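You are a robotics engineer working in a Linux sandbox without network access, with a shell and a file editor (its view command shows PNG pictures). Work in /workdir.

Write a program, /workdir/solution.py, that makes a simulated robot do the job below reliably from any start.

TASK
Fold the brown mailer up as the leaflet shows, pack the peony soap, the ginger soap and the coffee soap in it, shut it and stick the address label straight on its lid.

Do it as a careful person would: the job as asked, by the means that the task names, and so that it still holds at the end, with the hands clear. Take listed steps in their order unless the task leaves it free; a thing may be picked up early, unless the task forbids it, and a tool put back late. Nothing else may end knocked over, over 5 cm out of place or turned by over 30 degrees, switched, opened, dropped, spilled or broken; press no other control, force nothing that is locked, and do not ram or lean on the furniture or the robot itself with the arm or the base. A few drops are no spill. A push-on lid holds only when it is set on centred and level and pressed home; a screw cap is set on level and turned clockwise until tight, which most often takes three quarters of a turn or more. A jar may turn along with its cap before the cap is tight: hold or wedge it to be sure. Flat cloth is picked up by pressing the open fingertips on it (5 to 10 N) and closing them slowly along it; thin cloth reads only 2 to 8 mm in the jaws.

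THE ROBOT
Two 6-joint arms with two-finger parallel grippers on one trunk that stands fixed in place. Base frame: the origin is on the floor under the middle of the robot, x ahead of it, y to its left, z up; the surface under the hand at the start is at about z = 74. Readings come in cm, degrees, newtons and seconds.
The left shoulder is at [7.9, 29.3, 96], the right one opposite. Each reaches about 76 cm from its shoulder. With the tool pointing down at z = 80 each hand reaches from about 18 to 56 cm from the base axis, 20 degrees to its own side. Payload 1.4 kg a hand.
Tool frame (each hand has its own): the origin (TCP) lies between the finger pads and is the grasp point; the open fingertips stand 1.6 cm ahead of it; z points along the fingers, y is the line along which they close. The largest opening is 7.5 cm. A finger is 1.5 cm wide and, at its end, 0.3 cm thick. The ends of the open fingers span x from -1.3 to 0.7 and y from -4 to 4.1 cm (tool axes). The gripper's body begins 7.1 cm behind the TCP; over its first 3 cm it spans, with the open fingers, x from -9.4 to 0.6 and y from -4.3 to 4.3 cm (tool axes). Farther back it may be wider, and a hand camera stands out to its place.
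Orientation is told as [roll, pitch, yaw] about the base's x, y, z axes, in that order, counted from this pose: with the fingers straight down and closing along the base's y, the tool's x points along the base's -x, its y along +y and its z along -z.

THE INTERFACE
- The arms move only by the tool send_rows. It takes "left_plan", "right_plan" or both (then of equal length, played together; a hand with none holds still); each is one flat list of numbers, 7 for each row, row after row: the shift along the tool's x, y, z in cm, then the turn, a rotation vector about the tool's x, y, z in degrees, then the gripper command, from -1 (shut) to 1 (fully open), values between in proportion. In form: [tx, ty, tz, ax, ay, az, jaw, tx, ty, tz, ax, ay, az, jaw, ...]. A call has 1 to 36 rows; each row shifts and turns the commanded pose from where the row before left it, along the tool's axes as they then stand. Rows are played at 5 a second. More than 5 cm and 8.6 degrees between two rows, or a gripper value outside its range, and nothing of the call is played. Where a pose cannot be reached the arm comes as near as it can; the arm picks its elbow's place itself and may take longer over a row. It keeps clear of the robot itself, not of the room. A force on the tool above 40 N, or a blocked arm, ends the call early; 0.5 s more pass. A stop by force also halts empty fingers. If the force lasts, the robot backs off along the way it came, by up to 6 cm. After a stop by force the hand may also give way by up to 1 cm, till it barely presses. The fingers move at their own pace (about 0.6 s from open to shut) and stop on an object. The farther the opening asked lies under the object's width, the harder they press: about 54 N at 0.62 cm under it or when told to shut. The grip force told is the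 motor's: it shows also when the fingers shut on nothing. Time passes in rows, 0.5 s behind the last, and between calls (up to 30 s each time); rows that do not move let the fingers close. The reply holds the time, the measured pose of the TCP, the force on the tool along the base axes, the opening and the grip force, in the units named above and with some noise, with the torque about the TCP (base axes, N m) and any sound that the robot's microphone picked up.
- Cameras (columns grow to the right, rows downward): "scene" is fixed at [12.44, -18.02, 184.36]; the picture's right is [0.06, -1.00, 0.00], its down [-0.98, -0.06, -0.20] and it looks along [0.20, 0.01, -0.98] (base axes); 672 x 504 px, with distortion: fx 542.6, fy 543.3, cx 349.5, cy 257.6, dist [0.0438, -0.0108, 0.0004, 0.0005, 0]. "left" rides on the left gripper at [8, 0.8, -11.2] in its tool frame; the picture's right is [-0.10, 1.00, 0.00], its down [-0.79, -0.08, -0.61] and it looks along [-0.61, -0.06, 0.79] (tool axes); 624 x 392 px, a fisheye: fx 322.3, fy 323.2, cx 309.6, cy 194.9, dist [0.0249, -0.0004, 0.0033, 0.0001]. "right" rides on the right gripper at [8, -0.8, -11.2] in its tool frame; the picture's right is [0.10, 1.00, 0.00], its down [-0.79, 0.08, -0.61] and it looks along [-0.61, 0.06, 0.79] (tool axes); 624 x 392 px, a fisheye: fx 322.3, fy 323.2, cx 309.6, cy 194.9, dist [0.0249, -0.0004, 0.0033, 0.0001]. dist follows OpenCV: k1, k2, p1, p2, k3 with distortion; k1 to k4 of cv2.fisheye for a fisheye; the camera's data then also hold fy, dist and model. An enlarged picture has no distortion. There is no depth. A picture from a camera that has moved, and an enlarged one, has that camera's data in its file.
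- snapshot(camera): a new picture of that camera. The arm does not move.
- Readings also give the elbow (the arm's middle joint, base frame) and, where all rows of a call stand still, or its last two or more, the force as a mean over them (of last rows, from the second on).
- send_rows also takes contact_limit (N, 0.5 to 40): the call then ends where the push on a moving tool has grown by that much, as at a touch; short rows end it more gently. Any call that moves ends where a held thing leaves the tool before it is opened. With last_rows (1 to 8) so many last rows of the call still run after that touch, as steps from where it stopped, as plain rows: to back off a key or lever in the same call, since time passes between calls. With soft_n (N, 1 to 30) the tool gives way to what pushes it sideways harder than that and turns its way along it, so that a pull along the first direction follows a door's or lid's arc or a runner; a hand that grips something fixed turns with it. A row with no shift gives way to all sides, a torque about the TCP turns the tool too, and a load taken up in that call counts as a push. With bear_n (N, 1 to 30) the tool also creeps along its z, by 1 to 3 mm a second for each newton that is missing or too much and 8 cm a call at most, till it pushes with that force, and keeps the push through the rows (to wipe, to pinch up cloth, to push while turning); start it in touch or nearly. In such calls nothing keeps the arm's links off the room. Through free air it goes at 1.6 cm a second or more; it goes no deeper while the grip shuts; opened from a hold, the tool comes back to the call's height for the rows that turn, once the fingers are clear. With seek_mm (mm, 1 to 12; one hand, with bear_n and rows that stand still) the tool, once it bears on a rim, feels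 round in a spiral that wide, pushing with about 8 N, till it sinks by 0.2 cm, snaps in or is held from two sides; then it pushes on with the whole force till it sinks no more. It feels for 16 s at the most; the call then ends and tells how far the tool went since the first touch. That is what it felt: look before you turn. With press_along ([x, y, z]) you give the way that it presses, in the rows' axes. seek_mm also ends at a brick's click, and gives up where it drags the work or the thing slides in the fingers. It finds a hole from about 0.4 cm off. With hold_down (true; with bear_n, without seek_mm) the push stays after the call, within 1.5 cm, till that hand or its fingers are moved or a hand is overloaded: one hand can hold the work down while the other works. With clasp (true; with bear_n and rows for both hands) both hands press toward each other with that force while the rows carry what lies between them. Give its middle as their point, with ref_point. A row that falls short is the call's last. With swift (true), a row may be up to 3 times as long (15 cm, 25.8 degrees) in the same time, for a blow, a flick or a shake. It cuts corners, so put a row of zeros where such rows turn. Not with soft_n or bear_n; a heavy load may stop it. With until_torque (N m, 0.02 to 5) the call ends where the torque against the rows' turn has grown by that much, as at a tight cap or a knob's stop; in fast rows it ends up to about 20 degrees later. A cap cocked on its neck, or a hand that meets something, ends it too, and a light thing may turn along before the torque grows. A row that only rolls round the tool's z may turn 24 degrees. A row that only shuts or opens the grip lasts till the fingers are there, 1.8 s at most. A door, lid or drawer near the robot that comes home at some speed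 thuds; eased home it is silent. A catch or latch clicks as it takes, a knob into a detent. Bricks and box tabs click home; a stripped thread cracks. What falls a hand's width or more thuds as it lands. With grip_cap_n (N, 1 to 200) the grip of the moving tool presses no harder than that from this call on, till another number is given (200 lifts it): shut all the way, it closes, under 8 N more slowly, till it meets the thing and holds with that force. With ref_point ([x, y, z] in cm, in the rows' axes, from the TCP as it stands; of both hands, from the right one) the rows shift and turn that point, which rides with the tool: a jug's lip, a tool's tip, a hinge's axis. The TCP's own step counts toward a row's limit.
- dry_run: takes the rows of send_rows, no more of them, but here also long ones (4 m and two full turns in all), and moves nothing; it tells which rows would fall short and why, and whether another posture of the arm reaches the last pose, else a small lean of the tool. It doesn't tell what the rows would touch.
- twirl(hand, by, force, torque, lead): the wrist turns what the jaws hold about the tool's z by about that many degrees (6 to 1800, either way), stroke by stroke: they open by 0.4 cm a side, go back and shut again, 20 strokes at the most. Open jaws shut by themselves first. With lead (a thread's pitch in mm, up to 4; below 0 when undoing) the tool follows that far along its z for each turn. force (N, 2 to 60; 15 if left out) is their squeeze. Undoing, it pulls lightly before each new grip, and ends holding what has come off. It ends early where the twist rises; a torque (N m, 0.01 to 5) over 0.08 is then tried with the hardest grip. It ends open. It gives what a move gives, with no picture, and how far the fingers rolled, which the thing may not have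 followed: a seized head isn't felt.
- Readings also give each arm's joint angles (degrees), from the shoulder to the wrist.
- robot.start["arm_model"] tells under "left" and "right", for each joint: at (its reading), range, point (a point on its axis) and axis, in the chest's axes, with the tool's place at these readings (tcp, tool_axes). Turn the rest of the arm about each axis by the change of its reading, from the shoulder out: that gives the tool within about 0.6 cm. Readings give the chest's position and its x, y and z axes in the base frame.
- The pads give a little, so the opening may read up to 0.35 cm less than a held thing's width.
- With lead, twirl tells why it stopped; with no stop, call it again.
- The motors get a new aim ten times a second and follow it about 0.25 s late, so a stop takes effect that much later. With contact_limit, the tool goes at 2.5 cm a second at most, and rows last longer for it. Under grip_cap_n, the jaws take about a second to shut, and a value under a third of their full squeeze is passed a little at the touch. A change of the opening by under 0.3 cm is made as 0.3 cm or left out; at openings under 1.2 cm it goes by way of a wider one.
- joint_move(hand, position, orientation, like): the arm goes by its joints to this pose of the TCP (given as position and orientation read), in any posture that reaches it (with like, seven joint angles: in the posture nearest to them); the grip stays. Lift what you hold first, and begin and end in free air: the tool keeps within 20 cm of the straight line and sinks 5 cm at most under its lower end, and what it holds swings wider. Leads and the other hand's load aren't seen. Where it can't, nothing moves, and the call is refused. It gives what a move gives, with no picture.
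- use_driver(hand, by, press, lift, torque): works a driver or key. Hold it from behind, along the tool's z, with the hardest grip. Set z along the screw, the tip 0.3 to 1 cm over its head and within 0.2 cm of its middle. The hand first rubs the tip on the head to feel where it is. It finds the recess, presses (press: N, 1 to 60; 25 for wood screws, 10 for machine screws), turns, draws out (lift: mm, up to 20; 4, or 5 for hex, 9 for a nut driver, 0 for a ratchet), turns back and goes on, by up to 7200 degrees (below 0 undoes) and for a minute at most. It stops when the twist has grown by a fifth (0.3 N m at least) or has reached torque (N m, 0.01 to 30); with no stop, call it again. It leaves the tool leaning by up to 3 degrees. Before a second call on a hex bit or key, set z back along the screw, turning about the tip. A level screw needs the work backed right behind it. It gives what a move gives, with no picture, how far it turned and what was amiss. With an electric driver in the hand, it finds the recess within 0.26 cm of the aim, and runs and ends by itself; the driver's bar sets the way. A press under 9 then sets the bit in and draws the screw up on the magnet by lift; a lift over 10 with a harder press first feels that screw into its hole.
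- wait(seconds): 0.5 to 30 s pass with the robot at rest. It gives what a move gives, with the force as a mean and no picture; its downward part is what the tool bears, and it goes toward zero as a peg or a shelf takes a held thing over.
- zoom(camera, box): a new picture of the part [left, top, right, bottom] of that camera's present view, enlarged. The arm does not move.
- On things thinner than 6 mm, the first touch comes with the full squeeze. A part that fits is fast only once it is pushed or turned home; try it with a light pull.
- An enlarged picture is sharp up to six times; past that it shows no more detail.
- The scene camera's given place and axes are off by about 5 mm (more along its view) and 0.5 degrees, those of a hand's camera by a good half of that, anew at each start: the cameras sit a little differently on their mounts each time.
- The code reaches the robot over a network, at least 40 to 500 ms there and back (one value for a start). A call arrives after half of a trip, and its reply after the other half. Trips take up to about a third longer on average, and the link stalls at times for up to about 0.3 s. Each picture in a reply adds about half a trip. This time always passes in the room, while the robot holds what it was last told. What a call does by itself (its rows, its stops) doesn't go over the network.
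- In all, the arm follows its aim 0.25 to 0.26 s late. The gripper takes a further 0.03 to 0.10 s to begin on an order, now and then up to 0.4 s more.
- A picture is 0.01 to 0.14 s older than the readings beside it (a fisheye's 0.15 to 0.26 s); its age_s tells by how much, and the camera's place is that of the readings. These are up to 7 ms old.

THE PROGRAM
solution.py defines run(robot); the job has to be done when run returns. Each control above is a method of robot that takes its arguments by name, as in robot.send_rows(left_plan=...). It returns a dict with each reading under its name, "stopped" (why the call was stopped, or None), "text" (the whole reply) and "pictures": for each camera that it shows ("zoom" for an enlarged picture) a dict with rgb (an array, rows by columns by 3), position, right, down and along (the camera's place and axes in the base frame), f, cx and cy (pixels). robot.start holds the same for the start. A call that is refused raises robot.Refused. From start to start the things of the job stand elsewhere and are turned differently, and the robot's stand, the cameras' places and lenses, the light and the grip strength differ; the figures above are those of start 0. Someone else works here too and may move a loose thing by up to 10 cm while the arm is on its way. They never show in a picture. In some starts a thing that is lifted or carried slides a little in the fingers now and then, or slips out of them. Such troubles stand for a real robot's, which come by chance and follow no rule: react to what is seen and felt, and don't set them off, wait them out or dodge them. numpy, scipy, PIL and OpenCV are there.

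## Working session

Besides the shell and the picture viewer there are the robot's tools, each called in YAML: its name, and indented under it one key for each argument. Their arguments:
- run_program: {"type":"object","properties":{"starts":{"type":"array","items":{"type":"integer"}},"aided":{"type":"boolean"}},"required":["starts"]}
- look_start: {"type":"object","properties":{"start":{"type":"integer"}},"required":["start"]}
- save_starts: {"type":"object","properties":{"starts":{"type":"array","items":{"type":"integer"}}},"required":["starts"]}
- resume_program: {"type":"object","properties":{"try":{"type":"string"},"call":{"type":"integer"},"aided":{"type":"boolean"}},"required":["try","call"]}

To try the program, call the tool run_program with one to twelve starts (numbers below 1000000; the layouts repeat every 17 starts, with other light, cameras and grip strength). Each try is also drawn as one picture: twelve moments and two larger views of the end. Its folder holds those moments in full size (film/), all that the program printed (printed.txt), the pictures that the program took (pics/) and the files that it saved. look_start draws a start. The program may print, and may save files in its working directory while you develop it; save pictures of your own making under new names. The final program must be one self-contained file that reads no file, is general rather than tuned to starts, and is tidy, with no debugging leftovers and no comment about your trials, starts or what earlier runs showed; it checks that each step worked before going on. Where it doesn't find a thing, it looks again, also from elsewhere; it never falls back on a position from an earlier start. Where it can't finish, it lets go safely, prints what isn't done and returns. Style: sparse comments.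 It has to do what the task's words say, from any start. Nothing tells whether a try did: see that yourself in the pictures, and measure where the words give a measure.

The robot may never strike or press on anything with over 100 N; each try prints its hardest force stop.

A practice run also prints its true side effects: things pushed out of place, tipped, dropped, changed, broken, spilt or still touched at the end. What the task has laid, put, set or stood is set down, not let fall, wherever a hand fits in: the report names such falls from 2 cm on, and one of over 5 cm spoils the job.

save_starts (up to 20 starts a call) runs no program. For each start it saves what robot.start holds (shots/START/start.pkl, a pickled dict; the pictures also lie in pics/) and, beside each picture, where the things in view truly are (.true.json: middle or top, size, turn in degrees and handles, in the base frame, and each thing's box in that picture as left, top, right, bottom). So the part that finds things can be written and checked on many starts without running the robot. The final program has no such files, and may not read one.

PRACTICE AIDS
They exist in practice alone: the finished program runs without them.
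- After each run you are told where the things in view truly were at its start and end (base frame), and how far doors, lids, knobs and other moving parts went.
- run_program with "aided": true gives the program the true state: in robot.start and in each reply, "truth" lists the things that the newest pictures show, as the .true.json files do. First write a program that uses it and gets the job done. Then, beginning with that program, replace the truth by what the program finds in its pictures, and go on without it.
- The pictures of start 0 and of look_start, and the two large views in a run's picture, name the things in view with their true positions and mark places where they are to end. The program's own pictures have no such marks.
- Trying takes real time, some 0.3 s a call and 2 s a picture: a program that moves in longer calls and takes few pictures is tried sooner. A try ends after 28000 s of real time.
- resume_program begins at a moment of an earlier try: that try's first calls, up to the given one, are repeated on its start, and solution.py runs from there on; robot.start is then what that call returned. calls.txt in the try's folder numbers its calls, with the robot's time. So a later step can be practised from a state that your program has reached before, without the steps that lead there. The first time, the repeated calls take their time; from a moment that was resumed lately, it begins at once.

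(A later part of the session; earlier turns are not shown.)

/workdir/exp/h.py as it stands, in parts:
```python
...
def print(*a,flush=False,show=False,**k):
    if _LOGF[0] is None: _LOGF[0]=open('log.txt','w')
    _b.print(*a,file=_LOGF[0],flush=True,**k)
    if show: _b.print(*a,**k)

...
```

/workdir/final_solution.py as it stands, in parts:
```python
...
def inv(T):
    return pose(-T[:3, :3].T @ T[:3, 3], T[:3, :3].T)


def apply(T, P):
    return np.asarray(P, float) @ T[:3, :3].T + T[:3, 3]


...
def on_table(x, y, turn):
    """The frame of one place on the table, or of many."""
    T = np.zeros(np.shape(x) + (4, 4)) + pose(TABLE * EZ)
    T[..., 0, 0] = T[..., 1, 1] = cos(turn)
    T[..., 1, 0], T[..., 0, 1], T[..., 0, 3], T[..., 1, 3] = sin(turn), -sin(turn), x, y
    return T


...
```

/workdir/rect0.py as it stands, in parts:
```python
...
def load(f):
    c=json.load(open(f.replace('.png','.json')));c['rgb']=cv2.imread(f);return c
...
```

```bash
cd /workdir; cp src_2315/final_solution.py solution.py; grep -v '^  look\|^seek' runs/103_start82/log.txt | cut -c1-230; echo; echo ======; grep '^\*\|^==\|!!' runs/103_start99/log.txt | cut -c1-200; diff <(cut -d' ' -f1,4 runs/102_start82/calls.txt) <(cut -d' ' -f1,4 runs/103_start82/calls.txt) | head -5
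```

```text
found [46.512  9.225 23.724] {'peony': array([ 70. ,  37.3, 160. ]), 'ginger': array([55.6, 37.9,  2.7]), 'coffee': array([ 46.6,  37.9, 171.5])} [ 43.697 -19.068 -32.956] 34.5 46.5
== call 10 t12 survey
plan M[ 0.4 -0.1] -1  
ginger (0, 15, 0, 0, 0) [0.945 0.069 0. ] 0.89 M[ 0.4 -0.1] -1  
soap l[20.9 22.3 0.8] e[0.1 0. 0. ][ 0. -0. 0.] x[ 0. -0. -2.] w4.6 g28 M[ 0.4 -0.1] -1  
laid [56.5 42. 0. ] l[22.3 26.7 0.8] e[-0.1 0.7 0.3][0. 0. 0.] x[ 1. -1. -4.] w4.6 g27 M[ 0.4 -0.1] -1  
plan M[ 0.4 -0.1] -1  
== call 31 t71 calibrated
* the front flap would not lift way 4 ease 6 at [46.536 9.382 23.748] M[ 0.3 -0.2] -1  
clamp l[-9.7 -3.2 0. ] e[-0.2 0.3 -0.1][0. 1. 1.] x[ 0. -0. -14.] w6.5 g6 M[ 0.2 -0.1] -1  
rolled l[-8.2 -3.6 2.6] e[ 0. -0.1 -0.1][ 1. -1. 0.] x[ 1. 0. -12.] w6.1 g16 M[ 0.2 -0.1] -1 F47 
== call 42 t98 ok
plan [[42.0, 6.0, -5.0], [42.0, 8.0, -15.0], [42.0, 8.0, 0.0], [43.5, 18.0, 0.0], [46.5, 16.0, -25.0]] M[0.5 0.1] -1  
plan [[42.0, 6.0, -15.0], [42.0, 6.0, -5.0], [42.0, 8.0, 0.0], [45.0, 10.0, 20.0], [46.5, 16.0, -25.0], [48.0, 12.0, -25.0]] {'coffee'} M[0.5 0.1] -1  
ginger (0, 28, 0, 0, 0) [-0.736 0.79 -0.8 ] 0.86 M[0.5 0.1] -1  
soap l[22.7 27.1 0.7] e[ 0.1 0. -0.1][-0. -0. -0.] x[ 1. -0. -2.] w4.5 g27 M[0.5 0.1] -1  
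laid [ 60.5 42. -30. ] l[26.7 24.3 0.7] e[ 0.1 -0.1 0.2][-0. -0. -0.] x[ 1. -1. -3.] w4.5 g27 M[0.5 0.1] -1  
plan [[42.0, 6.0, -15.0], [42.0, 6.0, -5.0], [42.0, 8.0, 0.0], [45.0, 10.0, 20.0], [46.5, 16.0, -25.0], [48.0, 12.0, -25.0]] {'coffee'} M[0.5 0.1] -1  
slid l[13.5 11.3 0. ] e[ 0.1 0.3 -0.2][ 1. -0. 0.] x[ 0. -2. -5.] w0.0 g43 r[-7.5 7.7 0.5] e[0.2 0.3 0.2][ 0. -0. 0.] x[-2. -1. -6.] w0.0 g42 M[2. 1.6] -35  
plan [[42.0, 6.0, -15.0], [42.0, 6.0, -5.0], [42.0, 8.0, 0.0], [45.0, 10.0, 20.0], [46.5, 16.0, -25.0], [48.0, 12.0, -25.0]] {'coffee'} M[0.3 0. ] -1  
slid l[ 4.2 14.2 0.1] e[-0.2 -0. -0.2][ 0. 1. -0.] x[ 2. -2. -6.] w0.0 g38 r[-2.3 12.9 0.3] e[0.3 0. 0. ][ 0. -1. -0.] x[-1. 2. -3.] w0.0 g43 M[1. 0.7] -11  
plan [[42.0, 6.0, -15.0], [42.0, 6.0, -5.0], [42.0, 8.0, 0.0], [45.0, 10.0, 20.0], [46.5, 16.0, -25.0], [48.0, 12.0, -25.0]] {'coffee'} M[0.3 0.1] -1  
slid l[ 2.3 14.1 0.1] e[ 0. 0.1 -0.2][-0. -0. 0.] x[ 2. -0. -7.] w0.0 g43 r[-1.4 13.6 0.3] e[ 0.1 -0.1 0. ][-1. 0. 0.] x[-2. -1. -5.] w0.0 g38 M[0.6 0.4] -6  
plan {'coffee'} M[0.3 0.2] 0  
* the left back ear flap would not lift way 2 ease 14 at [ 48.161 12.103 -26.156] M[0.3 0.2] 0  
clamp l[ 8.3 13.4 -0.3] e[-0.3 -0.1 -0.5][-0. 1. 0.] x[ 1. 0. -14.] w5.2 g7 M[0.2 0.5] 0  
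rolled l[ 8.4 12. 2. ] e[-0.2 -0.1 -0.4][-0. 1. -0.] x[ -0. -0. -10.] w4.8 g9 M[0.1 0.4] 0 lbe56 
== call 88 t204 ok
plan M[0.3 0.2] -0  
* the left inner flap would not lift way 1 ease 14 at [ 48.222 12.328 -25.88 ] M[0.3 0.2] -0  
clamp l[-0.2 22. -0.3] e[-0.2 0.1 -0.4][-0. 0. 0.] x[ -0. 0. -13.] w6.1 g4 M[0.2 0.5] -1  
rolled l[-0.2 20. 2.7] e[-0.2 -0. -0.3][-1. 0. 0.] x[ 0. -0. -9.] w6.0 g9 M[0.3 0.5] 0 li57 lt3 
== call 96 t225 ok
plan M[0.3 0.2] 0  
* the right back ear flap would not lift way 4 ease 14 at [ 48.491 12.655 -26.098] M[0.3 0.2] 0  
clamp l[ 8.2 -13.7 -0.2] e[-0.4 -0.2 -0.3][-0. 1. -0.] x[ 0. 0. -14.] w5.2 g7 M[ 0.1 -0.1] -0  
rolled l[ 8.2 -12.3 2.2] e[-0.4 -0.2 -0.2][ 1. 1. -1.] x[ 1. 1. -8.] w4.7 g10 M[0.1 0.2] -1 rbe54 
== call 105 t247 ok
plan M[0.3 0.3] -1  
* the right inner flap would not lift way 5 ease 13 at [ 48.431 12.431 -26.073] M[0.3 0.3] -1  
clamp l[ -0.2 -21.9 0.1] e[-0.2 -0.1 -0.1][-1. 1. -0.] x[ 1. 0. -14.] w6.2 g7 M[ 0.2 -0.1] 0  
rolled l[ -0.2 -20.2 3. ] e[-0.2 -0.1 -0. ][-0. 1. -0.] x[-0. 1. -9.] w5.9 g8 M[0.3 0. ] -1 ri58 rt2 
== call 115 t269 ok
plan [[42.0, 6.0, -5.0], [42.0, 8.0, -15.0], [42.0, 8.0, 0.0], [43.5, 14.0, 0.0], [46.5, 16.0, -25.0]] M[0.3 0.1] -1  
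coffee (-2.4, 48, 180, 0, 0) [ 2.359 4.102 -0.8 ] 0.74 M[0.3 0.1] -1  
plan [[42.0, 6.0, -5.0], [42.0, 8.0, -15.0], [42.0, 8.0, 0.0], [45.0, 14.0, 10.0], [48.0, 24.0, 5.0]] M[0.3 0.1] -1  
plan [[42.0, 6.0, -5.0], [42.0, 8.0, -15.0], [42.0, 8.0, 0.0], [45.0, 14.0, 10.0], [48.0, 24.0, 5.0]] {'coffee'} M[0.3 0.1] -1  
slid l[-11.9 11.4 0.2] e[ 0.1 -0. -0.1][-0. -0. 0.] x[-1. -2. -5.] w0.0 g41 r[ 4.5 11. 0.2] e[-0. -0.2 -0.1][-0. 1. -0.] x[ 2. -0. -7.] w0.0 g43 M[-1.8 1.2] 24  
plan [[42.0, 6.0, -5.0], [42.0, 8.0, -15.0], [42.0, 8.0, 0.0], [45.0, 14.0, 10.0], [48.0, 24.0, 5.0]] {'coffee'} M[0.6 0.1] -1  
slid l[-4.7 13.8 0.2] e[-0.2 0.2 -0.1][ 0. 1. -0.] x[-2. -1. -5.] w0.0 g41 r[ 1.2 13.4 0.3] e[ 0.1 -0.4 -0. ][-1. -0. -0.] x[ 2. -1. -6.] w0.0 g42 M[-0.3 0.4] 7  
plan [[42.0, 6.0, -5.0], [42.0, 8.0, -15.0], [42.0, 8.0, 0.0], [45.0, 14.0, 10.0], [48.0, 24.0, 5.0]] {'coffee'} M[ 0.5 -0.1] -0  
slid l[-3.2 13.4 0.2] e[ 0.1 0.1 -0.1][-0. 0. -0.] x[-2. -1. -6.] w0.0 g43 r[-0.5 14.3 0.3] e[-0.5 -0.1 0. ][ 1. 0. -1.] x[-1. 2. -3.] w0.0 g42 M[-0.3 -0.2] 2  
plan [[42.0, 6.0, -5.0], [42.0, 8.0, -15.0], [42.0, 8.0, 0.0], [45.0, 14.0, 10.0], [48.0, 24.0, 5.0]] {'coffee'} M[0.6 0. ] -1  
slid l[-1.9 13.8 0.2] e[ 0. -0. -0.1][-0. 0. 0.] x[-2. -1. -5.] w0.0 g42 r[ 0.4 14.2 0.2] e[ 0.2 0.1 -0. ][ 0. 0. -0.] x[ 2. 1. -8.] w0.0 g42 M[ 0.2 -0.1] 2  
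plan {'coffee'} M[ 0.6 -0.1] -0  
* the front would not stand up way 2 ease 14 at [44.717 13.767 11.298] M[ 0.6 -0.1] -0  
over r[-0.1 6.4 3.7] e[-1.4 -0.1 1.4][ 0. 3. -0.] x[ 10. -4. -19.] w5.0 M[ 0.5 -0.1] -0 F145 lfe-21 rfe-21 
  !! 164 |stopped in row 5 (right hand): the arm was blocked (hand on something outside); the commanded pose is now the measured one
== call 171 t389 ok
plan M[ 0.5 -0.1] 0  
* the left front ear would not stay in way 0 ease 14 at [44.828 13.783 11.758] M[ 0.5 -0.1] 0  
over l[-5.3 7.3 4. ] e[-0.2 0.2 0. ][0. 1. 0.] x[-3. -1. -3.] w0.0 g39 r[-6.5 5.1 4.2] e[-0.4 -0.4 -0.3][ 0. 0. -0.] x[ -0. 1. -11.] w0.2 g55 M[ 0.4 -0.1] -1 F87 lfe172 
== call 183 t419 ok
plan M[ 0.5 -0. ] -1  
* the right front ear would not stay in way 0 ease 12 at [44.693 13.713 11.659] M[ 0.5 -0. ] -1  
over l[-6.4 5.4 4.4] e[-0.4 -0.1 -0.1][ 0. 0. -1.] x[ -0. 0. -10.] w0.3 g54 r[-5. 7.2 3.7] e[ 0.1 0. -0.3][-1. -0. 0.] x[-4. 0. 1.] w0.0 g43 M[ 0.2 -0.1] -1 rfe53 
== call 195 t449 NOT DONE
plan M[0.5 0.1] 0  
* the right front ear would not stay in way 0 ease 11 at [44.414 13.551 10.842] M[0.5 0.1] 0  
over l[-6.2 5.4 4.4] e[-0.2 -0.1 -0. ][ 0. 0. -0.] x[ 0. 0. -11.] w0.3 g55 r[-5.3 7.5 3.7] e[-0.1 0.3 -0.3][-0. 0. 0.] x[-4. 0. 1.] w0.0 g42 M[ 0.4 -0. ] -1 rfe172 
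== call 208 t479 ok
plan M[ 0.4 -0. ] -0  
* the left back ear would not stand up way 9 ease 11 at [44.404 13.53 10.471] M[ 0.4 -0. ] -0  
  !! 215 |stopped in row 8 (right hand): the arm was blocked (hand on something outside); the commanded pose is now the measured one
  !! 220 |stopped in row 26 (right hand): the arm was blocked (hand on something outside); the commanded pose is now the measured one
over l[8.2 4.3 1.8] e[0. 0.1 0. ][-0. -0. 0.] x[ 0. -0. -1.] w5.0 M[ 0.4 -0.1] -0 lbe172 
== call 227 t518 ok
plan M[0.5 0.1] -0  
* the right back ear would not stand up way 1 ease 10 at [44.361 13.467 10.272] M[0.5 0.1] -0  
over r[8.2 4.1 2. ] e[-0.2 -0.3 -0.2][-0. 1. -0.] x[ 1. -1. -5.] w5.0 M[0.4 0.1] -0 rbe172 
== call 241 t552 ok
plan [[42.0, 6.0, -5.0], [42.0, 8.0, -15.0], [42.0, 8.0, 0.0], [48.0, 24.0, 5.0]] M[0.4 0.1] -0  
slid l[2.7 7.9 0.1] e[ 0.2 0.3 -0.1][ 1. -0. 0.] x[-0. -3. -6.] w0.0 g42 r[-9.3 17.6 0.3] e[ 0. -0.1 -0. ][-0. -0. -0.] x[-1. 2. -3.] w0.0 g38 M[-1.9 -4.2] -16  
plan [[42.0, 6.0, -5.0], [42.0, 8.0, -15.0], [42.0, 8.0, 0.0], [48.0, 24.0, 5.0]] M[0.3 0.1] -0  
slid l[ 1.3 12.7 0.2] e[-0. 0. -0.1][-0. -0. -0.] x[-1. -2. -5.] w0.0 g42 r[-3. 15.4 0.2] e[ 0.1 0.4 -0.1][ 1. 0. -0.] x[-1. 1. -5.] w0.0 g43 M[-0.3 -0.8] -6  
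plan M[0.4 0.1] -0  
* the left side did not lock way 1 ease 2 at [ 42.204 8.178 -11.954] M[0.4 0.1] -0  
Traceback (most recent call last):
  File "solution.py", line 2981, in run
    work(job,tasks)
    ~~~~^^^^^^^^^^^
  File "solution.py", line 2810, in work
    task.attempt(job, way)
    ~~~~~~~~~~~~^^^^^^^^^^
  File "solution.py", line 2971, in _enough
    def _enough(self,job,way): raise Failed('enough')
                               ^^^^^^^^^^^^^^^^^^^^^^
<run_path>.Failed: enough

<run_path>.Failed: enough

======
== call 10 t11 survey
== call 31 t70 calibrated
* the front flap would not lift way 4 ease 6 at [46.479 9.357 23.641] M[ 0.4 -0.2] -1  
== call 41 t95 ok
* the left back ear flap would not lift way 2 ease 11 at [ 47.983 12.106 -23.721] M[0.3 0.3] -0  
== call 76 t182 ok
* the left inner flap would not lift way 1 ease 12 at [ 47.92 12.174 -23.676] M[0.3 0.4] -0  
== call 85 t203 ok
* the right back ear flap would not lift way 5 ease 14 at [ 47.992 12.487 -24.009] M[0.5 0.4] 0  
== call 95 t226 ok
* the right inner flap would not lift way 5 ease 12 at [ 48.124 12.26 -23.735] M[0.3 0.2] -0  
== call 105 t248 ok
* the front would not stand up way 3 ease 11 at [44.981 13.705 -7.545] M[0.4 0.2] -0  
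  !! 143 |stopped in row 5 (right hand): the arm was blocked (hand on something outside); the commanded pose is now the measured one
== call 150 t348 ok
* the left front ear would not stay in way 0 ease 10 at [44.95 13.724 -7.295] M[0.4 0.2] 0  
== call 162 t377 ok
* the right front ear would not stay in way 0 ease 11 at [44.697 13.845 -7.261] M[0.4 0.2] 0  
== call 174 t406 ok
* the left back ear would not stand up way 10 ease 12 at [44.739 13.851 -7.187] M[0.3 0.2] 0  
  !! 180 |stopped in row 8 (right hand): the arm was blocked (hand on something outside); the commanded pose is now the measured one
  !! 187 |stopped in row 26 (right hand): the arm was blocked (hand on something outside); the commanded pose is now the measured one
== call 194 t444 ok
* the right back ear would not stand up way 0 ease 11 at [44.714 13.767 -7.333] M[0.4 0.3] 0  
== call 207 t476 ok
* the left side did not lock way 1 ease 3 at [41.481 9.618 -8.865] M[0.4 0.1] -0  
21,23c21,23
< 21 send_rows
< 22 send_rows
< 23 snapshot
---
```

```bash
cd /workdir; awk '/== call 171/,/== call 208/' runs/103_start82/log.txt | cut -c1-250; grep -n "look1[67]" runs/103_start82/log.txt | tail -4; sed -n 170,210p runs/103_start82/calls.txt | tr '\n' ';'; ls runs/103_start82/pics | grep -v json | tail -40 | tr '\n' ' '; grep -n "def make_room" -A48 src/*.py | cut -d- -f3- ; grep -n "EAR_Y\b.*=\|front ear" src/d_mailer.py
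```

```text
== call 171 t389 ok
plan M[ 0.5 -0.1] 0  
* the left front ear would not stay in way 0 ease 14 at [44.828 13.783 11.758] M[ 0.5 -0.1] 0  
over l[-5.3 7.3 4. ] e[-0.2 0.2 0. ][0. 1. 0.] x[-3. -1. -3.] w0.0 g39 r[-6.5 5.1 4.2] e[-0.4 -0.4 -0.3][ 0. 0. -0.] x[ -0. 1. -11.] w0.2 g55 M[ 0.4 -0.1] -1 F87 lfe172 
  look183 0.82 [44.7 13.7 11.7] [ 0.5  0.1 -0.7] lfe97/93 lbe21/24 rfe-38/-36
seek 1.13 1.13 M[ 0.5 -0. ] -1 lfe93 
== call 183 t419 ok
plan M[ 0.5 -0. ] -1  
* the right front ear would not stay in way 0 ease 12 at [44.693 13.713 11.659] M[ 0.5 -0. ] -1  
over l[-6.4 5.4 4.4] e[-0.4 -0.1 -0.1][ 0. 0. -1.] x[ -0. 0. -10.] w0.3 g54 r[-5. 7.2 3.7] e[ 0.1 0. -0.3][-1. -0. 0.] x[-4. 0. 1.] w0.0 g43 M[ 0.2 -0.1] -1 rfe53 
  look195 0.83 [44.4 13.6 10.8] [0.5 0.1 0.2] lfe97/93 lbe21/24
seek 1.15 1.15 M[0.5 0.1] 0 rfe40 
== call 195 t449 NOT DONE
plan M[0.5 0.1] 0  
* the right front ear would not stay in way 0 ease 11 at [44.414 13.551 10.842] M[0.5 0.1] 0  
over l[-6.2 5.4 4.4] e[-0.2 -0.1 -0. ][ 0. 0. -0.] x[ 0. 0. -11.] w0.3 g55 r[-5.3 7.5 3.7] e[-0.1 0.3 -0.3][-0. 0. 0.] x[-4. 0. 1.] w0.0 g42 M[ 0.4 -0. ] -1 rfe172 
  look208 0.82 [44.4 13.5 10.5] [ 0.4  0.1 -0.5] rfe96/93 lfe97/93 lbe21/24
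seek 1.29 1.29 M[ 0.4 -0. ] -0 rfe93 
== call 208 t479 ok
118:  look171 0.76 [44.8 13.8 11.8] [0.5 0.  0.2] rfe-39/-36 lfe-41/-36 lbe21/24
170 389.5 s snapshot;171 389.8 s snapshot;172 395.3 s send_rows;173 396.8 s send_rows;174 397.9 s send_rows;175 399.2 s send_rows;176 403.0 s send_rows;177 404.5 s send_rows;178 410.0 s send_rows;179 413.0 s send_rows;180 414.9 s send_rows;181 418.6 s send_rows;182 418.8 s snapshot;183 419.1 s snapshot;184 425.4 s send_rows;185 426.9 s send_rows;186 428.0 s send_rows;187 429.1 s send_rows;188 432.8 s send_rows;189 434.3 s send_rows;190 440.1 s send_rows;191 443.1 s send_rows;192 445.0 s send_rows;193 448.7 s send_rows;194 448.9 s snapshot;195 449.2 s snapshot;196 454.8 s send_rows;197 457.1 s send_rows;198 458.6 s send_rows;199 459.7 s send_rows;200 460.8 s send_rows;201 464.5 s send_rows;202 466.0 s send_rows;203 469.8 s send_rows;204 472.7 s send_rows;205 474.6 s send_rows;206 478.6 s send_rows;207 478.7 s snapshot;208 479.0 s snapshot;209 485.8 s send_rows;210 486.0 s snapshot;151_left.png 152_right.png 155_left.png 156_right.png 161_left.png 162_right.png 164_left.png 165_right.png 171_left.png 172_right.png 174_left.png 175_right.png 181_left.png 182_right.png 185_left.png 186_right.png 201_left.png 202_right.png 214_left.png 215_right.png 227_left.png 228_right.png 241_left.png 242_right.png 245_left.png 246_right.png 262_left.png 263_right.png 265_left.png 266_right.png 277_left.png 278_right.png 280_left.png 281_right.png 286_left.png 288_right.png 290_left.png 291_right.png 296_left.png 297_right.png src/j_soap.py:224:def make_room(job, tasks):
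    """Moves soaps and the mailer till the first of the tasks can be done."""
    stuck, lead, toll = set(), np.zeros(3), MOVE_COST
    for _ in range(30):
        places, moving = plan(job, tasks, stuck, toll)
        route = route_to(job, places[0]) if moving else places[:1]
        now, ahead = (busy_points(job, tasks[:n], places, route) for n in (1, len(tasks)))
        flat = max(job.angles.values()) < 8
        job.packing = on_table(*next((spot for spot, task in zip(places, tasks) if task.soap), places[0]))
        S(job, f'plan {np.unique(places, axis=0).round(1).tolist() if moving else ""} {stuck or ""}', [])
        for kind in sorted(job.soaps.keys() - stuck, key=lambda kind: -job.soaps[kind][0]):
            near, later = (soap_block(job.soaps[kind]).distance(busy).min(initial=9) for busy in (now, ahead))
            due = flat or tasks[0].soap == kind and not moving
            awkward = due and best_grasp(job, kind, packing_grasps(), job.packing)[1] < (2 if kind in job.shifts else 4)
            if near < 1.0:
                choices = [(ahead, False), (now, False), (now, True)]
                if job.shifts.count(kind) >= 5 or not (move_soap(job, kind, choices) or give_way(job, kind, now)):
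                    stuck.add(kind)
                break
            if job.shifts.count(kind) < (2 if flat else 5) and (awkward or flat and later < 0.5):
                if move_soap(job, kind, [(ahead, False)], 6 if flat and later >= 0.5 else 2.5):
                    break
        else:
            if not moving:
                return
            shift = clasp_box if job.angles["lid"] > TUCKED else carry_box if job.locked else slide_blank
            shift(job, route + np.linspace(0, lead, len(route)))
            miss = places[0] - spot_of(job.place)
            # After a near miss, aim off by it and be less ready to move again.
            if norm(miss * (1, 1, 0.3)) < 2:
                lead, toll = np.clip(lead + 0.8 * miss, (-1, -1, -3), (1, 1, 3)), 1.6 * toll
    raise Failed("no room could be made for the work")


def slot_filled(job, view, kind):
    """Whether a picture shows a soap's paper band, printed and paler than the card, at its place in the box."""
    rgb = cv2.GaussianBlur(view.camera.rgb.astype(np.float32), (0, 0), 1.5) + 15
    red = np.log(rgb[..., 0] / rgb[..., 2])
    ink = cv2.morphologyEx(cv2.GaussianBlur(view.light, (0, 0), 0.8), cv2.MORPH_BLACKHAT, np.ones((9, 9)))
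    band = apply(job.place, spots((-0.7, 2.3, 0.3), (-1.8, 1.8, 0.3), (2.3, 2.3, 1)) + SLOTS[kind] * EY)
    wall = apply(job.place, spots((HALF_X, HALF_X, 1), (-8, 8, 1), (3, 6, 1)))
    pale = view.values(red, band) < np.nanmedian(view.values(red, wall)) - 0.25
    return pale.mean() > 0.3 and np.mean(view.values(ink, band) > 0.05) > 0.2


def in_slot(kind, grasp, opening=0.0, up=0.0, aside=0.0):
    """The step that has a soap at its place in the box; the outer ones go in tilted, to keep the finger off the wall."""
    y = SLOTS[kind]
    tilt = 10 * np.sign(y)
8:EAR_Y, EAR_END, WING_Y, WING_END = 10.5, 15.95, 9.73, 15.57
38:        panels[hand + " front ear"] = ("front", (0, s * EAR_Y), s * EX, side([(-x, y) for x, y in ear]))
```

```bash
cd /workdir; cat src/c_robot.py; cat > /tmp/a.py <<'E'
import pickle,sys
exec(open('/workdir/src_2315/final_solution.py').read())
np.set_printoptions(precision=1,suppress=True,linewidth=200)
L=pickle.load(open('/workdir/runs/103_start82/log.pkl','rb'))
print(len(L))
P=on_table(44.7,13.7,11.7)
for k,e in enumerate(L):
    r=e['right'];l=e['left']
    t=apply(inv(P)@r['read'],(.3,0,1.6));g=apply(inv(P)@r['goal'],(.3,0,1.6));a=apply(inv(P)@r['aim'],(.3,0,1.6))
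    if k>len(L)-75 and k<len(L)-30: print(k,'R',t,g,a,np.array(r['f']),np.array(r['q']),'L',apply(inv(P)@l['read'],(.3,0,1.6)),l['w'],e['text'][:60])
E
python3 /tmp/a.py
```

```text
class Kinematics:
    """Closed-form inverse kinematics of one arm, from the robot's own arm model."""

    def __init__(self, model, chest):
        keep = [0, 1, 3, 4, 5, 6]
        self.q0 = np.array(model["at"])[keep]
        self.range = np.array(model["range"])[keep]
        self.point = np.array(model["point"])[keep] + chest
        self.axis = unit(np.array(model["axis"])[keep])
        u, _, v = np.linalg.svd(np.array(model["tool_axes"]).T)
        self.tool0 = pose(np.array(model["tcp"]) + chest, u @ v)
        p, a = self.point, self.axis
        wrist = p[4] + a[4] * ((p[5] - p[4]) @ a[4])
        self.wrist_in_tool = apply(inv(self.tool0), wrist)
        self.shoulder = vec(norm((p[1] - p[0])[:2]), p[1][2])
        self.length = norm(np.cross(np.diff([p[1], p[2], p[3], wrist], axis=0), a[1]))
        probe = vec(0, 20, 90, 40, 90, 0)
        self.zero = self.angles(self.tool(probe))[0]
        self.sign = np.sign(wrap(self.angles(self.tool(probe + 1))[0] - self.zero))
        self.zero -= self.sign * probe

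    def frames(self, q):
        T, out = np.eye(4), []
        for p, a, d in zip(self.point, self.axis, q - self.q0):
            T = T @ turn_about(p, a, d)
            out.append(T)
        return np.array(out)

    def tool(self, q):
        return self.frames(q)[-1] @ self.tool0

    def joints(self, q):
        """A point on each joint's axis, the axes, and the tool's pose."""
        F = self.frames(q)
        R = F[:, :3, :3]
        return dot(R, self.point[:, None]) + F[:, :3, 3], dot(R, self.axis[:, None]), F[-1] @ self.tool0

    def angles(self, T):
        """The angles between the links for one or many tool poses, and the reach that is left."""
        x, y, z = (T[..., :3, k] for k in range(3))
        w = T[..., :3, :3] @ self.wrist_in_tool + T[..., :3, 3] - self.point[0] * (1, 1, 0)
        radial = unit(w * (1, 1, 0))
        lateral = radial @ ((0, 1, 0), (-1, 0, 0), (0, 0, 0))
        slope = atan2(z[..., 2], dot(z, radial))
        a, b, c = self.length
        out, up = dot(w, radial) - c * cos(slope) - self.shoulder[0], w[..., 2] - c * sin(slope) - self.shoulder[1]
        span = np.hypot(out, up)
        upper, lower = (np.degrees(np.arccos(np.clip((u * u + span * span - v * v) / (2 * u * span), -1, 1)))
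                        for u, v in ((a, b), (b, a)))
        line = atan2(up, out)
        across = sin(slope)[..., None] * radial - cos(slope)[..., None] * EZ
        return np.stack([atan2(w[..., 1], w[..., 0]), line + upper, -upper - lower, slope - line + lower,
                         np.degrees(np.arcsin(dot(z, lateral))), atan2(dot(across, y), dot(across, x))], -1), a + b - span

    def limb(self, T):
        """For each of many tool poses: four points along the forearm, then three from the wrist to the hand."""
        yaw, upper, bend = self.angles(T)[0].T[:3]
        link = [np.column_stack([cos(yaw) * cos(a), sin(yaw) * cos(a), sin(a)]) for a in (0 * upper, upper, upper + bend)]
        elbow = vec(*self.point[0, :2], self.shoulder[1]) + self.shoulder[0] * link[0] + self.length[0] * link[1]
        hand = [T[:, :3, :3] @ (self.wrist_in_tool + z * EZ) + T[:, :3, 3] for z in (0, 4.6)]
        return np.stack([elbow + s * self.length[1] * link[2] for s in np.linspace(0, 1, 5)] + hand, axis=1)

    def solve(self, T):
        angles, slack = self.angles(T)
        middle = self.range.mean(axis=1)
        return middle + wrap(self.sign * (angles - self.zero) - middle), slack

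    def margin(self, T, offsets=0.0):
        """Degrees to the nearest joint limit; below zero the pose is out of reach."""
        q, slack = self.solve(T)
        q = q - offsets
        return np.minimum(np.minimum(q - self.range[:, 0], self.range[:, 1] - q).min(axis=-1), 10 * (slack - 0.5))


def read_pose(reply, hand):
    R = Rotation.from_euler("xyz", reply[hand + "_orientation"], degrees=True).as_matrix()
    return pose(reply[hand + "_position"], R @ TOOL_DOWN)


def screw(axis, point, origin):
    """Twist about origin of a one-degree turn about each given line."""
    axis = np.atleast_2d(axis)
    return np.hstack([np.radians(np.cross(axis, origin - point)), axis]).T


def slide(direction):
    direction = np.atleast_2d(direction)
    return np.hstack([direction, 0 * direction]).T


class Step:
    """A pose of the hand, its opening, and the force and torque (N cm) that it is to exert at a point of it."""

    def __init__(self, T, opening=None, force=(0, 0, 0), point=(0.3, 0, 1.6), torque=(0, 0, 0)):
        self.T, self.opening = T, opening
        self.load = np.r_[force, np.cross(T[:3, :3] @ point, force) + torque].astype(float)

    def placed(self, frame, opening=None):
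        step = Step(frame @ self.T, opening if self.opening is None else self.opening)
        step.load = (self.load.reshape(2, 3) @ frame[:3, :3].T).ravel()
        return step

    def mirrored(self, side):
        M = np.diag([1.0, side, 1.0, 1.0])
        step = Step(M @ self.T @ M, self.opening)
        step.load = self.load * (1, side, 1, side, 1, side)
        return step

    def toward(self, other, s):
        step = Step(blend(self.T, other.T, s), self.opening + s * (other.opening - self.opening))
        step.load = self.load + s * (other.load - self.load)
        return step


def as_steps(path):
    return [g if isinstance(g, Step) else Step(g) for g in (path if isinstance(path, list) else [path])]


class Arm:
    """One arm: where it truly is, given its readings, and what to command to get it somewhere."""

    LAG = vec(0.32, 1.1, 0.87, 0.75, 0.6, 0.63)
    BIAS = vec(0, -0.13, -0.2, -0.1, 0, 0)
    STIFFNESS = vec(140, 140, 140, 17.5, 17.5, 17.5)
    PLAY = vec(0.22, 0.08, 0.06, 0.0, 0.08, 0.1)
    # Joint offsets, sag, link lengths, base shift, tool shift, passing error, camera mount.
    SPREAD = np.r_[1.3, 2.0, 2.5, 2.5, 2.0, 3.0, [0.7] * 3, [0.2] * 3, [0.5] * 3, [0.1] * 3,
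                   [0.07] * 3, [0.15] * 3, [0.17] * 3, [0.2] * 3]
    PASSING, MOUNT = slice(18, 24), slice(24, 30)

    def __init__(self, name, start):
        self.name = name
        self.kin = Kinematics(start["arm_model"][name], np.array(start["chest position"]))
        self.error = np.zeros(len(self.SPREAD))
        self.aim = self.read = read_pose(start, name)
        self.eye = inv(self.read) @ Camera(start["pictures"][name]).T
        self.q = self.want = self.kin.solve(self.read)[0]
        self.way = np.zeros(6)
        self.trim = np.zeros((2, 6))
        self.step = Step(self.read, OPEN)
        self.width = OPEN
        self.adrift = False
        self.casts = []

    def model(self, q, way, with_slopes=False):
        e = self.error
        points, axes, T = self.kin.joints(q)
        load = np.cross(apply(T, (-3, 0, -10)) - points[1:4], -EZ) @ axes[1] / 30
        points, axes, T = self.kin.joints(q + e[:6] + np.r_[0, e[6:9] * load, 0, 0] - self.PLAY * way)
        shifts = slide(np.vstack([unit(np.diff(points[1:5], axis=0)), np.eye(3), T[:3, :3].T]))
        true = nudged(T, shifts @ e[9:18] + e[self.PASSING])
        if not with_slopes:
            return true
        turns = screw(axes, points, T[:3, 3])
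        return true, np.hstack([turns, turns[:, 1:4] * load, shifts, np.eye(6)])

    def camera_pose(self, q):
        """The hand camera's true pose, and how its twist depends on the arm's errors."""
        T, slopes = self.model(q, self.push(), True)
        C = T @ nudged(self.eye, self.error[self.MOUNT])
        carry = np.hstack([slide(np.eye(3)), screw(np.eye(3), T[:3, 3], C[:3, 3])])
        return C, np.hstack([carry @ slopes, np.kron(np.eye(2), T[:3, :3])])

    def push(self):
        return np.tanh((self.kin.solve(self.aim)[0] - self.q) / 0.3)

    @property
    def goal(self):
        return self.step.T

    @property
    def at(self):
        return self.model(self.q, self.push())

    def update(self, reply):
        self.read = read_pose(reply, self.name)
        self.q = self.kin.solve(self.read)[0]
        self.width = reply[self.name + "_width"]

    def reading_for(self, T, way):
        guess = T
        for _ in range(3):
            q = self.kin.solve(guess)[0]
            guess = guess @ inv(self.model(q, way)) @ T
        return guess

    def margin(self, T):
        return self.kin.margin(T, self.error[:6]) if T.ndim > 2 else self.kin.margin(self.reading_for(T, 0.0))

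    def rows(self, steps):
        """Commanded poses for steps; each joint is led by what its friction and its load hold it back."""
        out, want, way = [], self.want, self.way
        for step in steps:
            q = self.kin.solve(self.reading_for(step.T, 0.0))[0]
            loaded = q + step.load @ self.jacobian(q) / self.STIFFNESS
            way = np.clip(way + (loaded - want) / 0.15, -1, 1)
            self.trim = self.trim * np.exp(-np.abs(loaded - want) / 6)
            want = loaded
            led = np.clip(loaded + self.lead(q, way), *(self.kin.range + (0.3, -0.3)).T)
            out.append((self.kin.tool(led), step, want, way))
        return out

    def jacobian(self, q):
        points, axes, T = self.kin.joints(q)
        return np.hstack([np.cross(axes, T[:3, 3] - points), axes]).T

    def lead(self, q, way):
        points, axes, T = self.kin.joints(q)
        lever = np.abs(np.cross(apply(T, (-3, 0, -10)) - points, EZ) @ axes[1])
        lag = self.LAG + self.PLAY + (0, 0.033 * (lever[1] - 35), 0, 0.02 * lever[3], 0, 0)
        return way * (lag + np.where(way > 0, *self.trim)) + self.BIAS

    def miss(self):
        tips = [apply(T, [(0, 4, 1.6), (0, -4, 1.6)]) for T in (self.goal, self.at)]
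        return norm(tips[0] - tips[1]).max()

    def correct(self):
        """Adds to each joint's lead what it fell short by in free air, or turns a joint round that went well past."""
        short = self.kin.solve(self.reading_for(self.goal, 0.0))[0] - (self.q - self.PLAY * self.push())
        self.way = self.way.copy()
        for j, size in enumerate((0.2, 0.2, 0.25, 0.4, 0.4, 0.8)):
            if abs(self.way[j]) > 0.99 and self.way[j] * short[j] > 0:
                self.trim[int(short[j] < 0), j] += 0.8 * abs(short[j])
            elif abs(short[j]) > size:
                self.way[j] = np.sign(short[j])
                self.trim[int(short[j] < 0), j] = -0.15
        self.trim = np.clip(self.trim, -0.8, 0.8)

    def let_be(self):
        self.aim, self.want, self.way = self.read, self.q, np.zeros(6)
        self.step = Step(self.at, self.step.opening)


class Arms:
    """Turns paths of true hand poses into rows and keeps track of what was commanded."""

    def __init__(self, robot):
        self.robot = robot
        self.reply = robot.start
        self.arm = {h: Arm(h, robot.start) for h in HANDS}
        self.sounds = ""

    def __getitem__(self, hand):
        return self.arm[hand]

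    def note(self, reply):
        self.reply = reply
        self.sounds += " ".join(line for line in reply["text"].splitlines() if line.startswith("heard"))
        for arm in self.arm.values():
            arm.update(reply)

    def play(self, steps, **options):
        """Plays steps for one or both hands. Returns False where the call ended early."""
        rows = {h: self[h].rows(s) for h, s in steps.items()}
        fine, last = [], {h: self[h].aim for h in rows}
        for row in zip(*rows.values()):
            far = np.max([gap(last[h], r[0]) for h, r in zip(rows, row)], axis=0)
            n = int(max(1, np.ceil(far[0] / 4.9), np.ceil(far[1] / 8.5)))
            fine += [{h: (blend(last[h], r[0], (i + 1) / n), *r[1:]) for h, r in zip(rows, row)} for i in range(n)]
            last = {h: r[0] for h, r in zip(rows, row)}
        for first in range(0, len(fine), 36):
            part, plans = fine[first:first + 36], {}
            for h in rows:
                aims = [self[h].aim] + [row[h][0] for row in part]
                plans[h + "_plan"] = []
                for before, after, row in zip(aims, aims[1:], part):
                    change = inv(before) @ after
                    jaw = np.clip(2 * row[h][1].opening / OPEN - 1, -1, 1)
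                    plans[h + "_plan"] += [round(float(x), 4) for x in (*change[:3, 3], *rotvec(change[:3, :3]), jaw)]
            reply = self.robot.send_rows(**plans, **options)
            ended = re.search(r"(?:as far as the arm can:|stopped in) row (\d+)", reply["text"])
            for h, row in part[min(int(ended.group(1)), len(part)) - 1 if ended else -1].items():
                self[h].aim, self[h].step, self[h].want, self[h].way = row
            self.note(reply)
            if "now the measured one" in reply["text"]:
                idle = {h: self[h].step for h in HANDS if h not in rows}
                for hand, arm in self.arm.items():
                    load = norm(arm.step.load[:3])
                    arm.let_be()
                    arm.adrift |= load > 2
                    if load > 18 or hand in rows and "left the tool" not in reply["text"]:
                        self.anchor(hand)
                if "left the tool" in reply["text"]:
                    left = fine[first + min(int(ended.group(1)), len(part)) - 1:]
                    return self.play({h: [idle[h] if h in idle else row[h][1] for row in left] for h in HANDS}, **options)
                if idle:
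                    self.play({h: [step] * 2 for h, step in idle.items()})
            for hand in re.findall(r"(left|right) hand out of reach", reply["text"]):
                self.anchor(hand)
            if ended or reply["stopped"]:
                return False
        return True

    def anchor(self, hand):
        """Makes the commanded pose known again after the arm has fallen short of it or sprung back from a stop."""
        self[hand].let_be()
        position, orientation, joints = (self.reply[f"{hand}_{name}"] for name in ("position", "orientation", "joint angles"))
        try:
            self.note(self.robot.joint_move(hand=hand, position=position, orientation=orientation, like=joints))
            self[hand].adrift = False
        except self.robot.Refused:
            pass

    def move(self, paths, frame=np.eye(4), speed=20.0, spin=40.0, rest=0, **options):
        """Moves hands in step through lists of steps or plain poses, given in a frame."""
        paths = {h: as_steps(p) for h, p in paths.items()}
        last = {h: self[h].step for h in paths}
        steps = {h: [] for h in paths}
        for k in range(max(map(len, paths.values()))):
            goals = {h: p[min(k, len(p) - 1)].placed(frame, last[h].opening) for h, p in paths.items()}
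            far = np.max([gap(last[h].T, goals[h].T) for h in paths], axis=0)
            n = int(max(1, np.ceil(5 * far[0] / speed - 0.05), np.ceil(5 * far[1] / spin - 0.05)))
            for h in paths:
                steps[h] += [last[h].toward(goals[h], (i + 1) / n) for i in range(n)]
            last = goals
        return self.play({h: s + s[-1:] * rest for h, s in steps.items()}, **options)

    def settle(self, *hands, within=0.3):
        for _ in range(2):
            off = [h for h in hands if self[h].miss() > within]
            if not off:
                break
            for h in off:
                self[h].correct()
            self.play({h: [self[h].step] * 2 for h in off})

    def grip(self, openings, **options):
        steps = {h: self[h].step.placed(np.eye(4)) for h in openings}
        for h, opening in openings.items():
            steps[h].opening = opening
        self.play({h: [step] for h, step in steps.items()}, **options)

    def wait(self, seconds):
        self.note(self.robot.wait(seconds=seconds))
178
104 R [-8.7 -6.5  1.7] [-9.9 -6.4  1.9] [-8.9 -7.2  0.7] [-0.5  0.6  4. ] [ 51.   37.2   0.  112.9  -3.5  84.3 -55.6] L [ 4.2  5.  -0.1] 7.47 
105 R [ 1.1 -6.8  3.5] [ 1.4 -6.4  2.3] [-0.1 -8.7 -2.4] [-11.2  -8.4  18.3] [ 42.6  50.5   0.   80.1  20.6  78.5 -62. ] L [4.5 5.2 0.1] 7.47 
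106 R [ 1.5 -6.7  2.7] [ 1.5 -6.4  1.9] [ -8.5 -15.  -10.4] [ 1.3 -0.4  5.1] [ 42.4  51.5   0.   80.6  18.1  78.3 -61.9] L [4.5 5.1 0.3] 7.47 |stopped in row 5 (right hand): the arm was blocked (hand on
107 R [ 1.5 -6.6  2.9] [ 1.5 -6.4  1.9] [ -8.5 -15.  -10.4] [-1.  -1.5  3.6] [ 42.5  51.3   0.   80.6  18.3  78.2 -61.9] L [4.5 5.  0.4] 7.47 
108 R [ 1.4 -6.6  3. ] [ 0.5 -6.4  3. ] [ 1.5 -6.6  2.9] [-1.  -0.3  1.5] [ 42.5  51.2   0.   80.5  18.4  78.1 -61.9] L [4.5 5.  0.4] 7.47 
109 R [ 1.4 -6.5  3.1] [ 0.5 -6.4  3. ] [ 1.5 -6.6  2.9] [-0.1 -0.5  2.3] [ 42.5  51.1   0.   80.5  18.4  78.  -61.9] L [ 4.   5.1 -0.2] 7.47 
110 R [-3.9 -6.2 11.3] [-5.1 -6.4 11. ] [-3.9 -6.1 12.8] [ 0.4 -2.7 -4.4] [ 47.1  32.    0.   95.6  18.5  82.  -58.8] L [ 4.   5.1 -0.2] 7.47 
111 R [  3.  -16.5  12.9] [  2.1 -16.   13. ] [  2.2 -16.8  12.2] [1.7 1.4 1.1] [ 30.1  69.2   0.   17.2  83.7  71.6 -61.7] L [ 2.7 16.4 13.4] 7.47 
112 R [-6.6 -6.1  8.5] [-6.1 -5.5  9.1] [-5.4 -5.5  9.1] [-4.6 -6.2 -2.6] [ 46.8  51.4   0.   61.4  57.2  76.4 -55.9] L [ 2.7 16.5 13.4] 7.47 
113 R [-5.4 -5.4  4.3] [-5.9 -5.5  4.4] [-5.4 -6.   2.9] [-0.5  1.2  4. ] [ 46.7  55.3   0.   63.9  48.9  76.4 -55.9] L [ 2.7 16.5 13.4] 7.47 
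114 R [-5.2 -5.4  4.3] [-5.9 -5.5  4.4] [-5.4 -6.   2.9] [0.9 2.1 4.4] [ 46.6  55.3   0.   63.9  48.4  76.4 -55.9] L [ 2.6 16.5 13.4] 7.47 
115 R [-5.4 -5.4  4.1] [-5.9 -5.5  4.4] [-8.6 -8.4 -0.8] [ 1.1  1.7 13.5] [ 46.7  55.4   0.   64.1  48.6  76.5 -55.9] L [ 2.6 16.5 13.4] 7.47 
116 R [-5.4 -5.4  4.1] [-5.9 -5.5  4.4] [-8.6 -8.4 -0.8] [ 1.9  2.3 12.4] [ 46.7  55.4   0.   64.1  48.5  76.5 -55.9] L [-10.7  10.3   8.9] 0.0 
117 R [-5.4 -5.4  4.1] [-5.9 -5.5  4.4] [-8.6 -8.4 -0.8] [ 0.3  1.1 11.9] [ 46.7  55.4   0.   64.1  48.5  76.5 -55.9] L [-11.   10.3   3.9] 0.0 
118 R [-5.3 -5.4  4.1] [-5.9 -5.5  4.4] [-8.6 -8.4 -0.8] [ 0.7  1.1 12.8] [ 46.6  55.4   0.   64.1  48.4  76.5 -55.6] L [-4.9  7.   4.1] 0.0 
119 R [-5.3 -5.4  4.1] [-5.9 -5.5  4.4] [-8.6 -8.4 -0.8] [ 0.7  1.3 13. ] [ 46.6  55.4   0.   64.1  48.4  76.5 -55.6] L [-1.6 12.3  9.4] 0.0 
120 R [-4.8 -5.1  9.6] [-6.1 -5.5  9.1] [-5.2 -4.9 11.2] [-0.6 -0.1 -3. ] [ 46.5  51.5   0.   58.9  55.5  76.2 -55.8] L [-2.  12.4  9.5] 0.0 
121 R [  2.8 -16.7  14.4] [  2.2 -15.9  13. ] [  2.5 -16.7  13.6] [-1.  -0.9  1.4] [ 29.9  68.    0.   16.2  85.4  71.5 -62. ] L [ 2.7 16.4 13.4] 7.5 
122 R [  2.2 -16.9  12.4] [  2.2 -15.9  13. ] [  2.5 -16.7  13.6] [ 3.9  2.8 -0.6] [ 29.9  69.7   0.   17.3  85.6  71.5 -62.1] L [-6.2  5.1  9.3] 3.02 
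123 R [  2.2 -16.9  12.4] [  2.2 -15.9  13. ] [  2.5 -16.7  13.6] [ 3.8  2.9 -1.2] [ 29.9  69.7   0.   17.3  85.5  71.5 -62.1] L [-6.1  5.2  4.7] 3.02 
124 R [  2.2 -16.9  12.4] [  2.2 -15.9  13. ] [  2.5 -16.7  13.6] [ 3.2  3.1 -1.1] [ 29.9  69.7   0.   17.3  85.5  71.5 -62.1] L [-5.9  5.2  4.6] 0.26 
125 R [  2.2 -16.9  12.4] [  2.2 -15.9  13. ] [  2.5 -16.7  13.6] [ 3.8  2.3 -0.9] [ 29.9  69.7   0.   17.3  85.5  71.5 -62.1] L [-6.   5.3  4.5] 0.26 
126 R [-10.8 -10.9   8.7] [-11.2 -10.7   8.8] [-11.3 -11.    7.5] [ 0.7 -0.1  3.8] [39.  45.3  0.  73.4 56.6 80.9 25.6] L [-6.   5.3  4.5] 0.26 
127 R [-11.  -10.9   3.8] [-11.2 -10.7   3.8] [-11.4 -11.    2.5] [ 1.3 -0.9  2.2] [39.1 49.3  0.  78.1 48.1 80.9 25.8] L [-6.   5.3  4.5] 0.26 
128 R [-4.7 -7.3  3.9] [-5.1 -7.2  4. ] [-7.1 -6.8  5. ] [ 8.4  3.  -1.8] [39.3 69.8  0.  38.4 66.5 80.5 26.4] L [-6.1  5.3  4.5] 0.26 
129 R [ -2.4 -12.4   9. ] [ -2.8 -12.1   9.1] [ -2.7 -13.1   8.4] [-4.8 -3.   0.8] [33.2 74.3  0.  17.4 84.  80.2 19.8] L [-6.   5.3  4.5] 0.26 
130 R [ -3.3 -12.8   7.6] [ -2.8 -12.1   9.1] [ -2.7 -13.1   8.4] [ 2.7  2.9 -1.5] [33.2 76.3  0.  17.1 85.4 80.2 19.8] L [-5.1  4.4  9.9] 2.96 
131 R [  2.7 -16.4  15.7] [  2. -16.  13.] [  2.7 -16.6  15.1] [-4.1 -1.1  1. ] [ 30.2  66.4   0.   16.5  85.6  71.5 -61.9] L [ 2.5 16.4 13.3] 7.5 
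132 R [  1.9 -16.7  13.4] [  1.5 -16.1  13. ] [  2.4 -16.7  14.4] [ 7.6  3.2 -0.5] [ 30.2  67.    0.   20.3  84.5  71.5 -60.6] L [ 2.5 16.4 13.4] 7.5 
133 R [  2.1 -16.6  13.4] [  1.5 -16.1  13. ] [  2.4 -16.7  14.4] [ 5.7  4.6 -0.2] [ 30.2  66.6   0.   21.1  83.4  71.5 -60.5] L [-6.2  5.2  9.4] 2.96 
134 R [  2.1 -16.6  13.4] [  1.5 -16.1  13. ] [  2.4 -16.7  14.4] [ 6.9  4.3 -0.4] [ 30.2  66.6   0.   21.1  83.5  71.5 -60.5] L [-6.   5.2  4.7] 2.96 
135 R [  2.1 -16.6  13.4] [  1.5 -16.1  13. ] [  2.4 -16.7  14.4] [ 6.4  5.1 -0.6] [ 30.2  66.6   0.   21.1  83.5  71.5 -60.5] L [-5.9  5.2  4.7] 0.26 
136 R [  2.1 -16.6  13.4] [  1.5 -16.1  13. ] [  2.4 -16.7  14.4] [7.1 3.9 0.2] [ 30.2  66.6   0.   21.2  83.4  71.5 -60.5] L [-6.1  5.3  4.6] 0.26 
137 R [ -6.2 -14.9   8.7] [ -6.2 -14.8   8.9] [ -6.3 -15.1   7.9] [3.1 1.8 3.1] [32.1 53.1  0.  59.4 64.4 80.3 19.5] L [-6.1  5.3  4.6] 0.26 
138 R [ -6.2 -14.9   3.8] [ -6.2 -14.8   3.9] [ -6.4 -15.1   2.6] [ 0.5 -1.2  3.1] [32.2 56.   0.  65.2 55.4 80.3 19.7] L [-6.1  5.3  4.6] 0.26 
139 R [-5.4 -7.5  3.8] [-5.5 -7.2  4. ] [-7.5 -6.8  5. ] [13.6  6.7 -1.7] [39.4 67.4  0.  43.3 64.5 80.6 27.3] L [-6.1  5.2  4.5] 0.26 
140 R [ -2.8 -12.7   8.2] [ -3.3 -12.2   9.1] [ -3.  -13.1   8.4] [-4.9 -2.8 -1.4] [33.2 68.8  0.  30.2 77.  80.8 20.8] L [-6.1  5.2  4.5] 0.26 
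141 R [ -3.1 -12.9   8.5] [ -3.3 -12.2   9.1] [ -3.  -13.1   8.4] [-9.  -4.8 -1.3] [33.2 69.4  0.  28.7 79.1 80.8 20.8] L [-5.3  4.5 10. ] 2.96 
142 R [  1.6 -16.8  12.8] [  1.5 -16.1  13. ] [  1.9 -16.9  14.4] [ 0.4  0.9 -3.8] [ 30.3  65.5   0.   24.8  82.4  71.9 -61. ] L [ 2.6 16.3 13.2] 7.46 
143 R [ 1.2 -5.7  2.2] [ 1.1 -5.6  3.3] [ 1.1 -5.9  1.3] [0.3 0.9 2.1] [ 41.1  61.6   0.   58.8  35.2  77.1 -28.4] L [ 2.6 16.4 13.3] 7.46 
144 R [ 1.5 -5.5  0.6] [ 1.1 -5.6  1.1] [ 1.2 -5.8 -0.7] [0.6 1.4 2.1] [ 41.2  63.    0.   60.1  31.7  77.4 -28.1] L [ 2.6 16.4 13.3] 7.46 
145 R [ 1.9 -5.9  0.8] [ 1.1 -5.6  1.1] [ 2.8 -6.   2.5] [ 7.2  6.9 -2.1] [ 40.7  62.9   0.   60.1  31.4  77.5 -28.1] L [ 2.7 16.4 13.3] 7.46 
146 R [ 2.3 -6.   1.1] [ 1.1 -5.6  1.1] [ 3.  -6.1  2.7] [10.3  9.7 -2.8] [ 40.4  62.5   0.   60.2  31.   77.4 -27.8] L [ 2.7 16.4 13.3] 7.46 
147 R [ 2.1 -5.9  0.3] [ 1.1 -5.6  0.3] [ -9.  -13.3 -11. ] [5.  2.7 3.7] [ 40.4  63.5   0.   60.2  30.3  76.9 -27.4] L [ 2.7 16.3 13.3] 7.46 |stopped in row 8 (right hand): the arm was blocked (hand on
```

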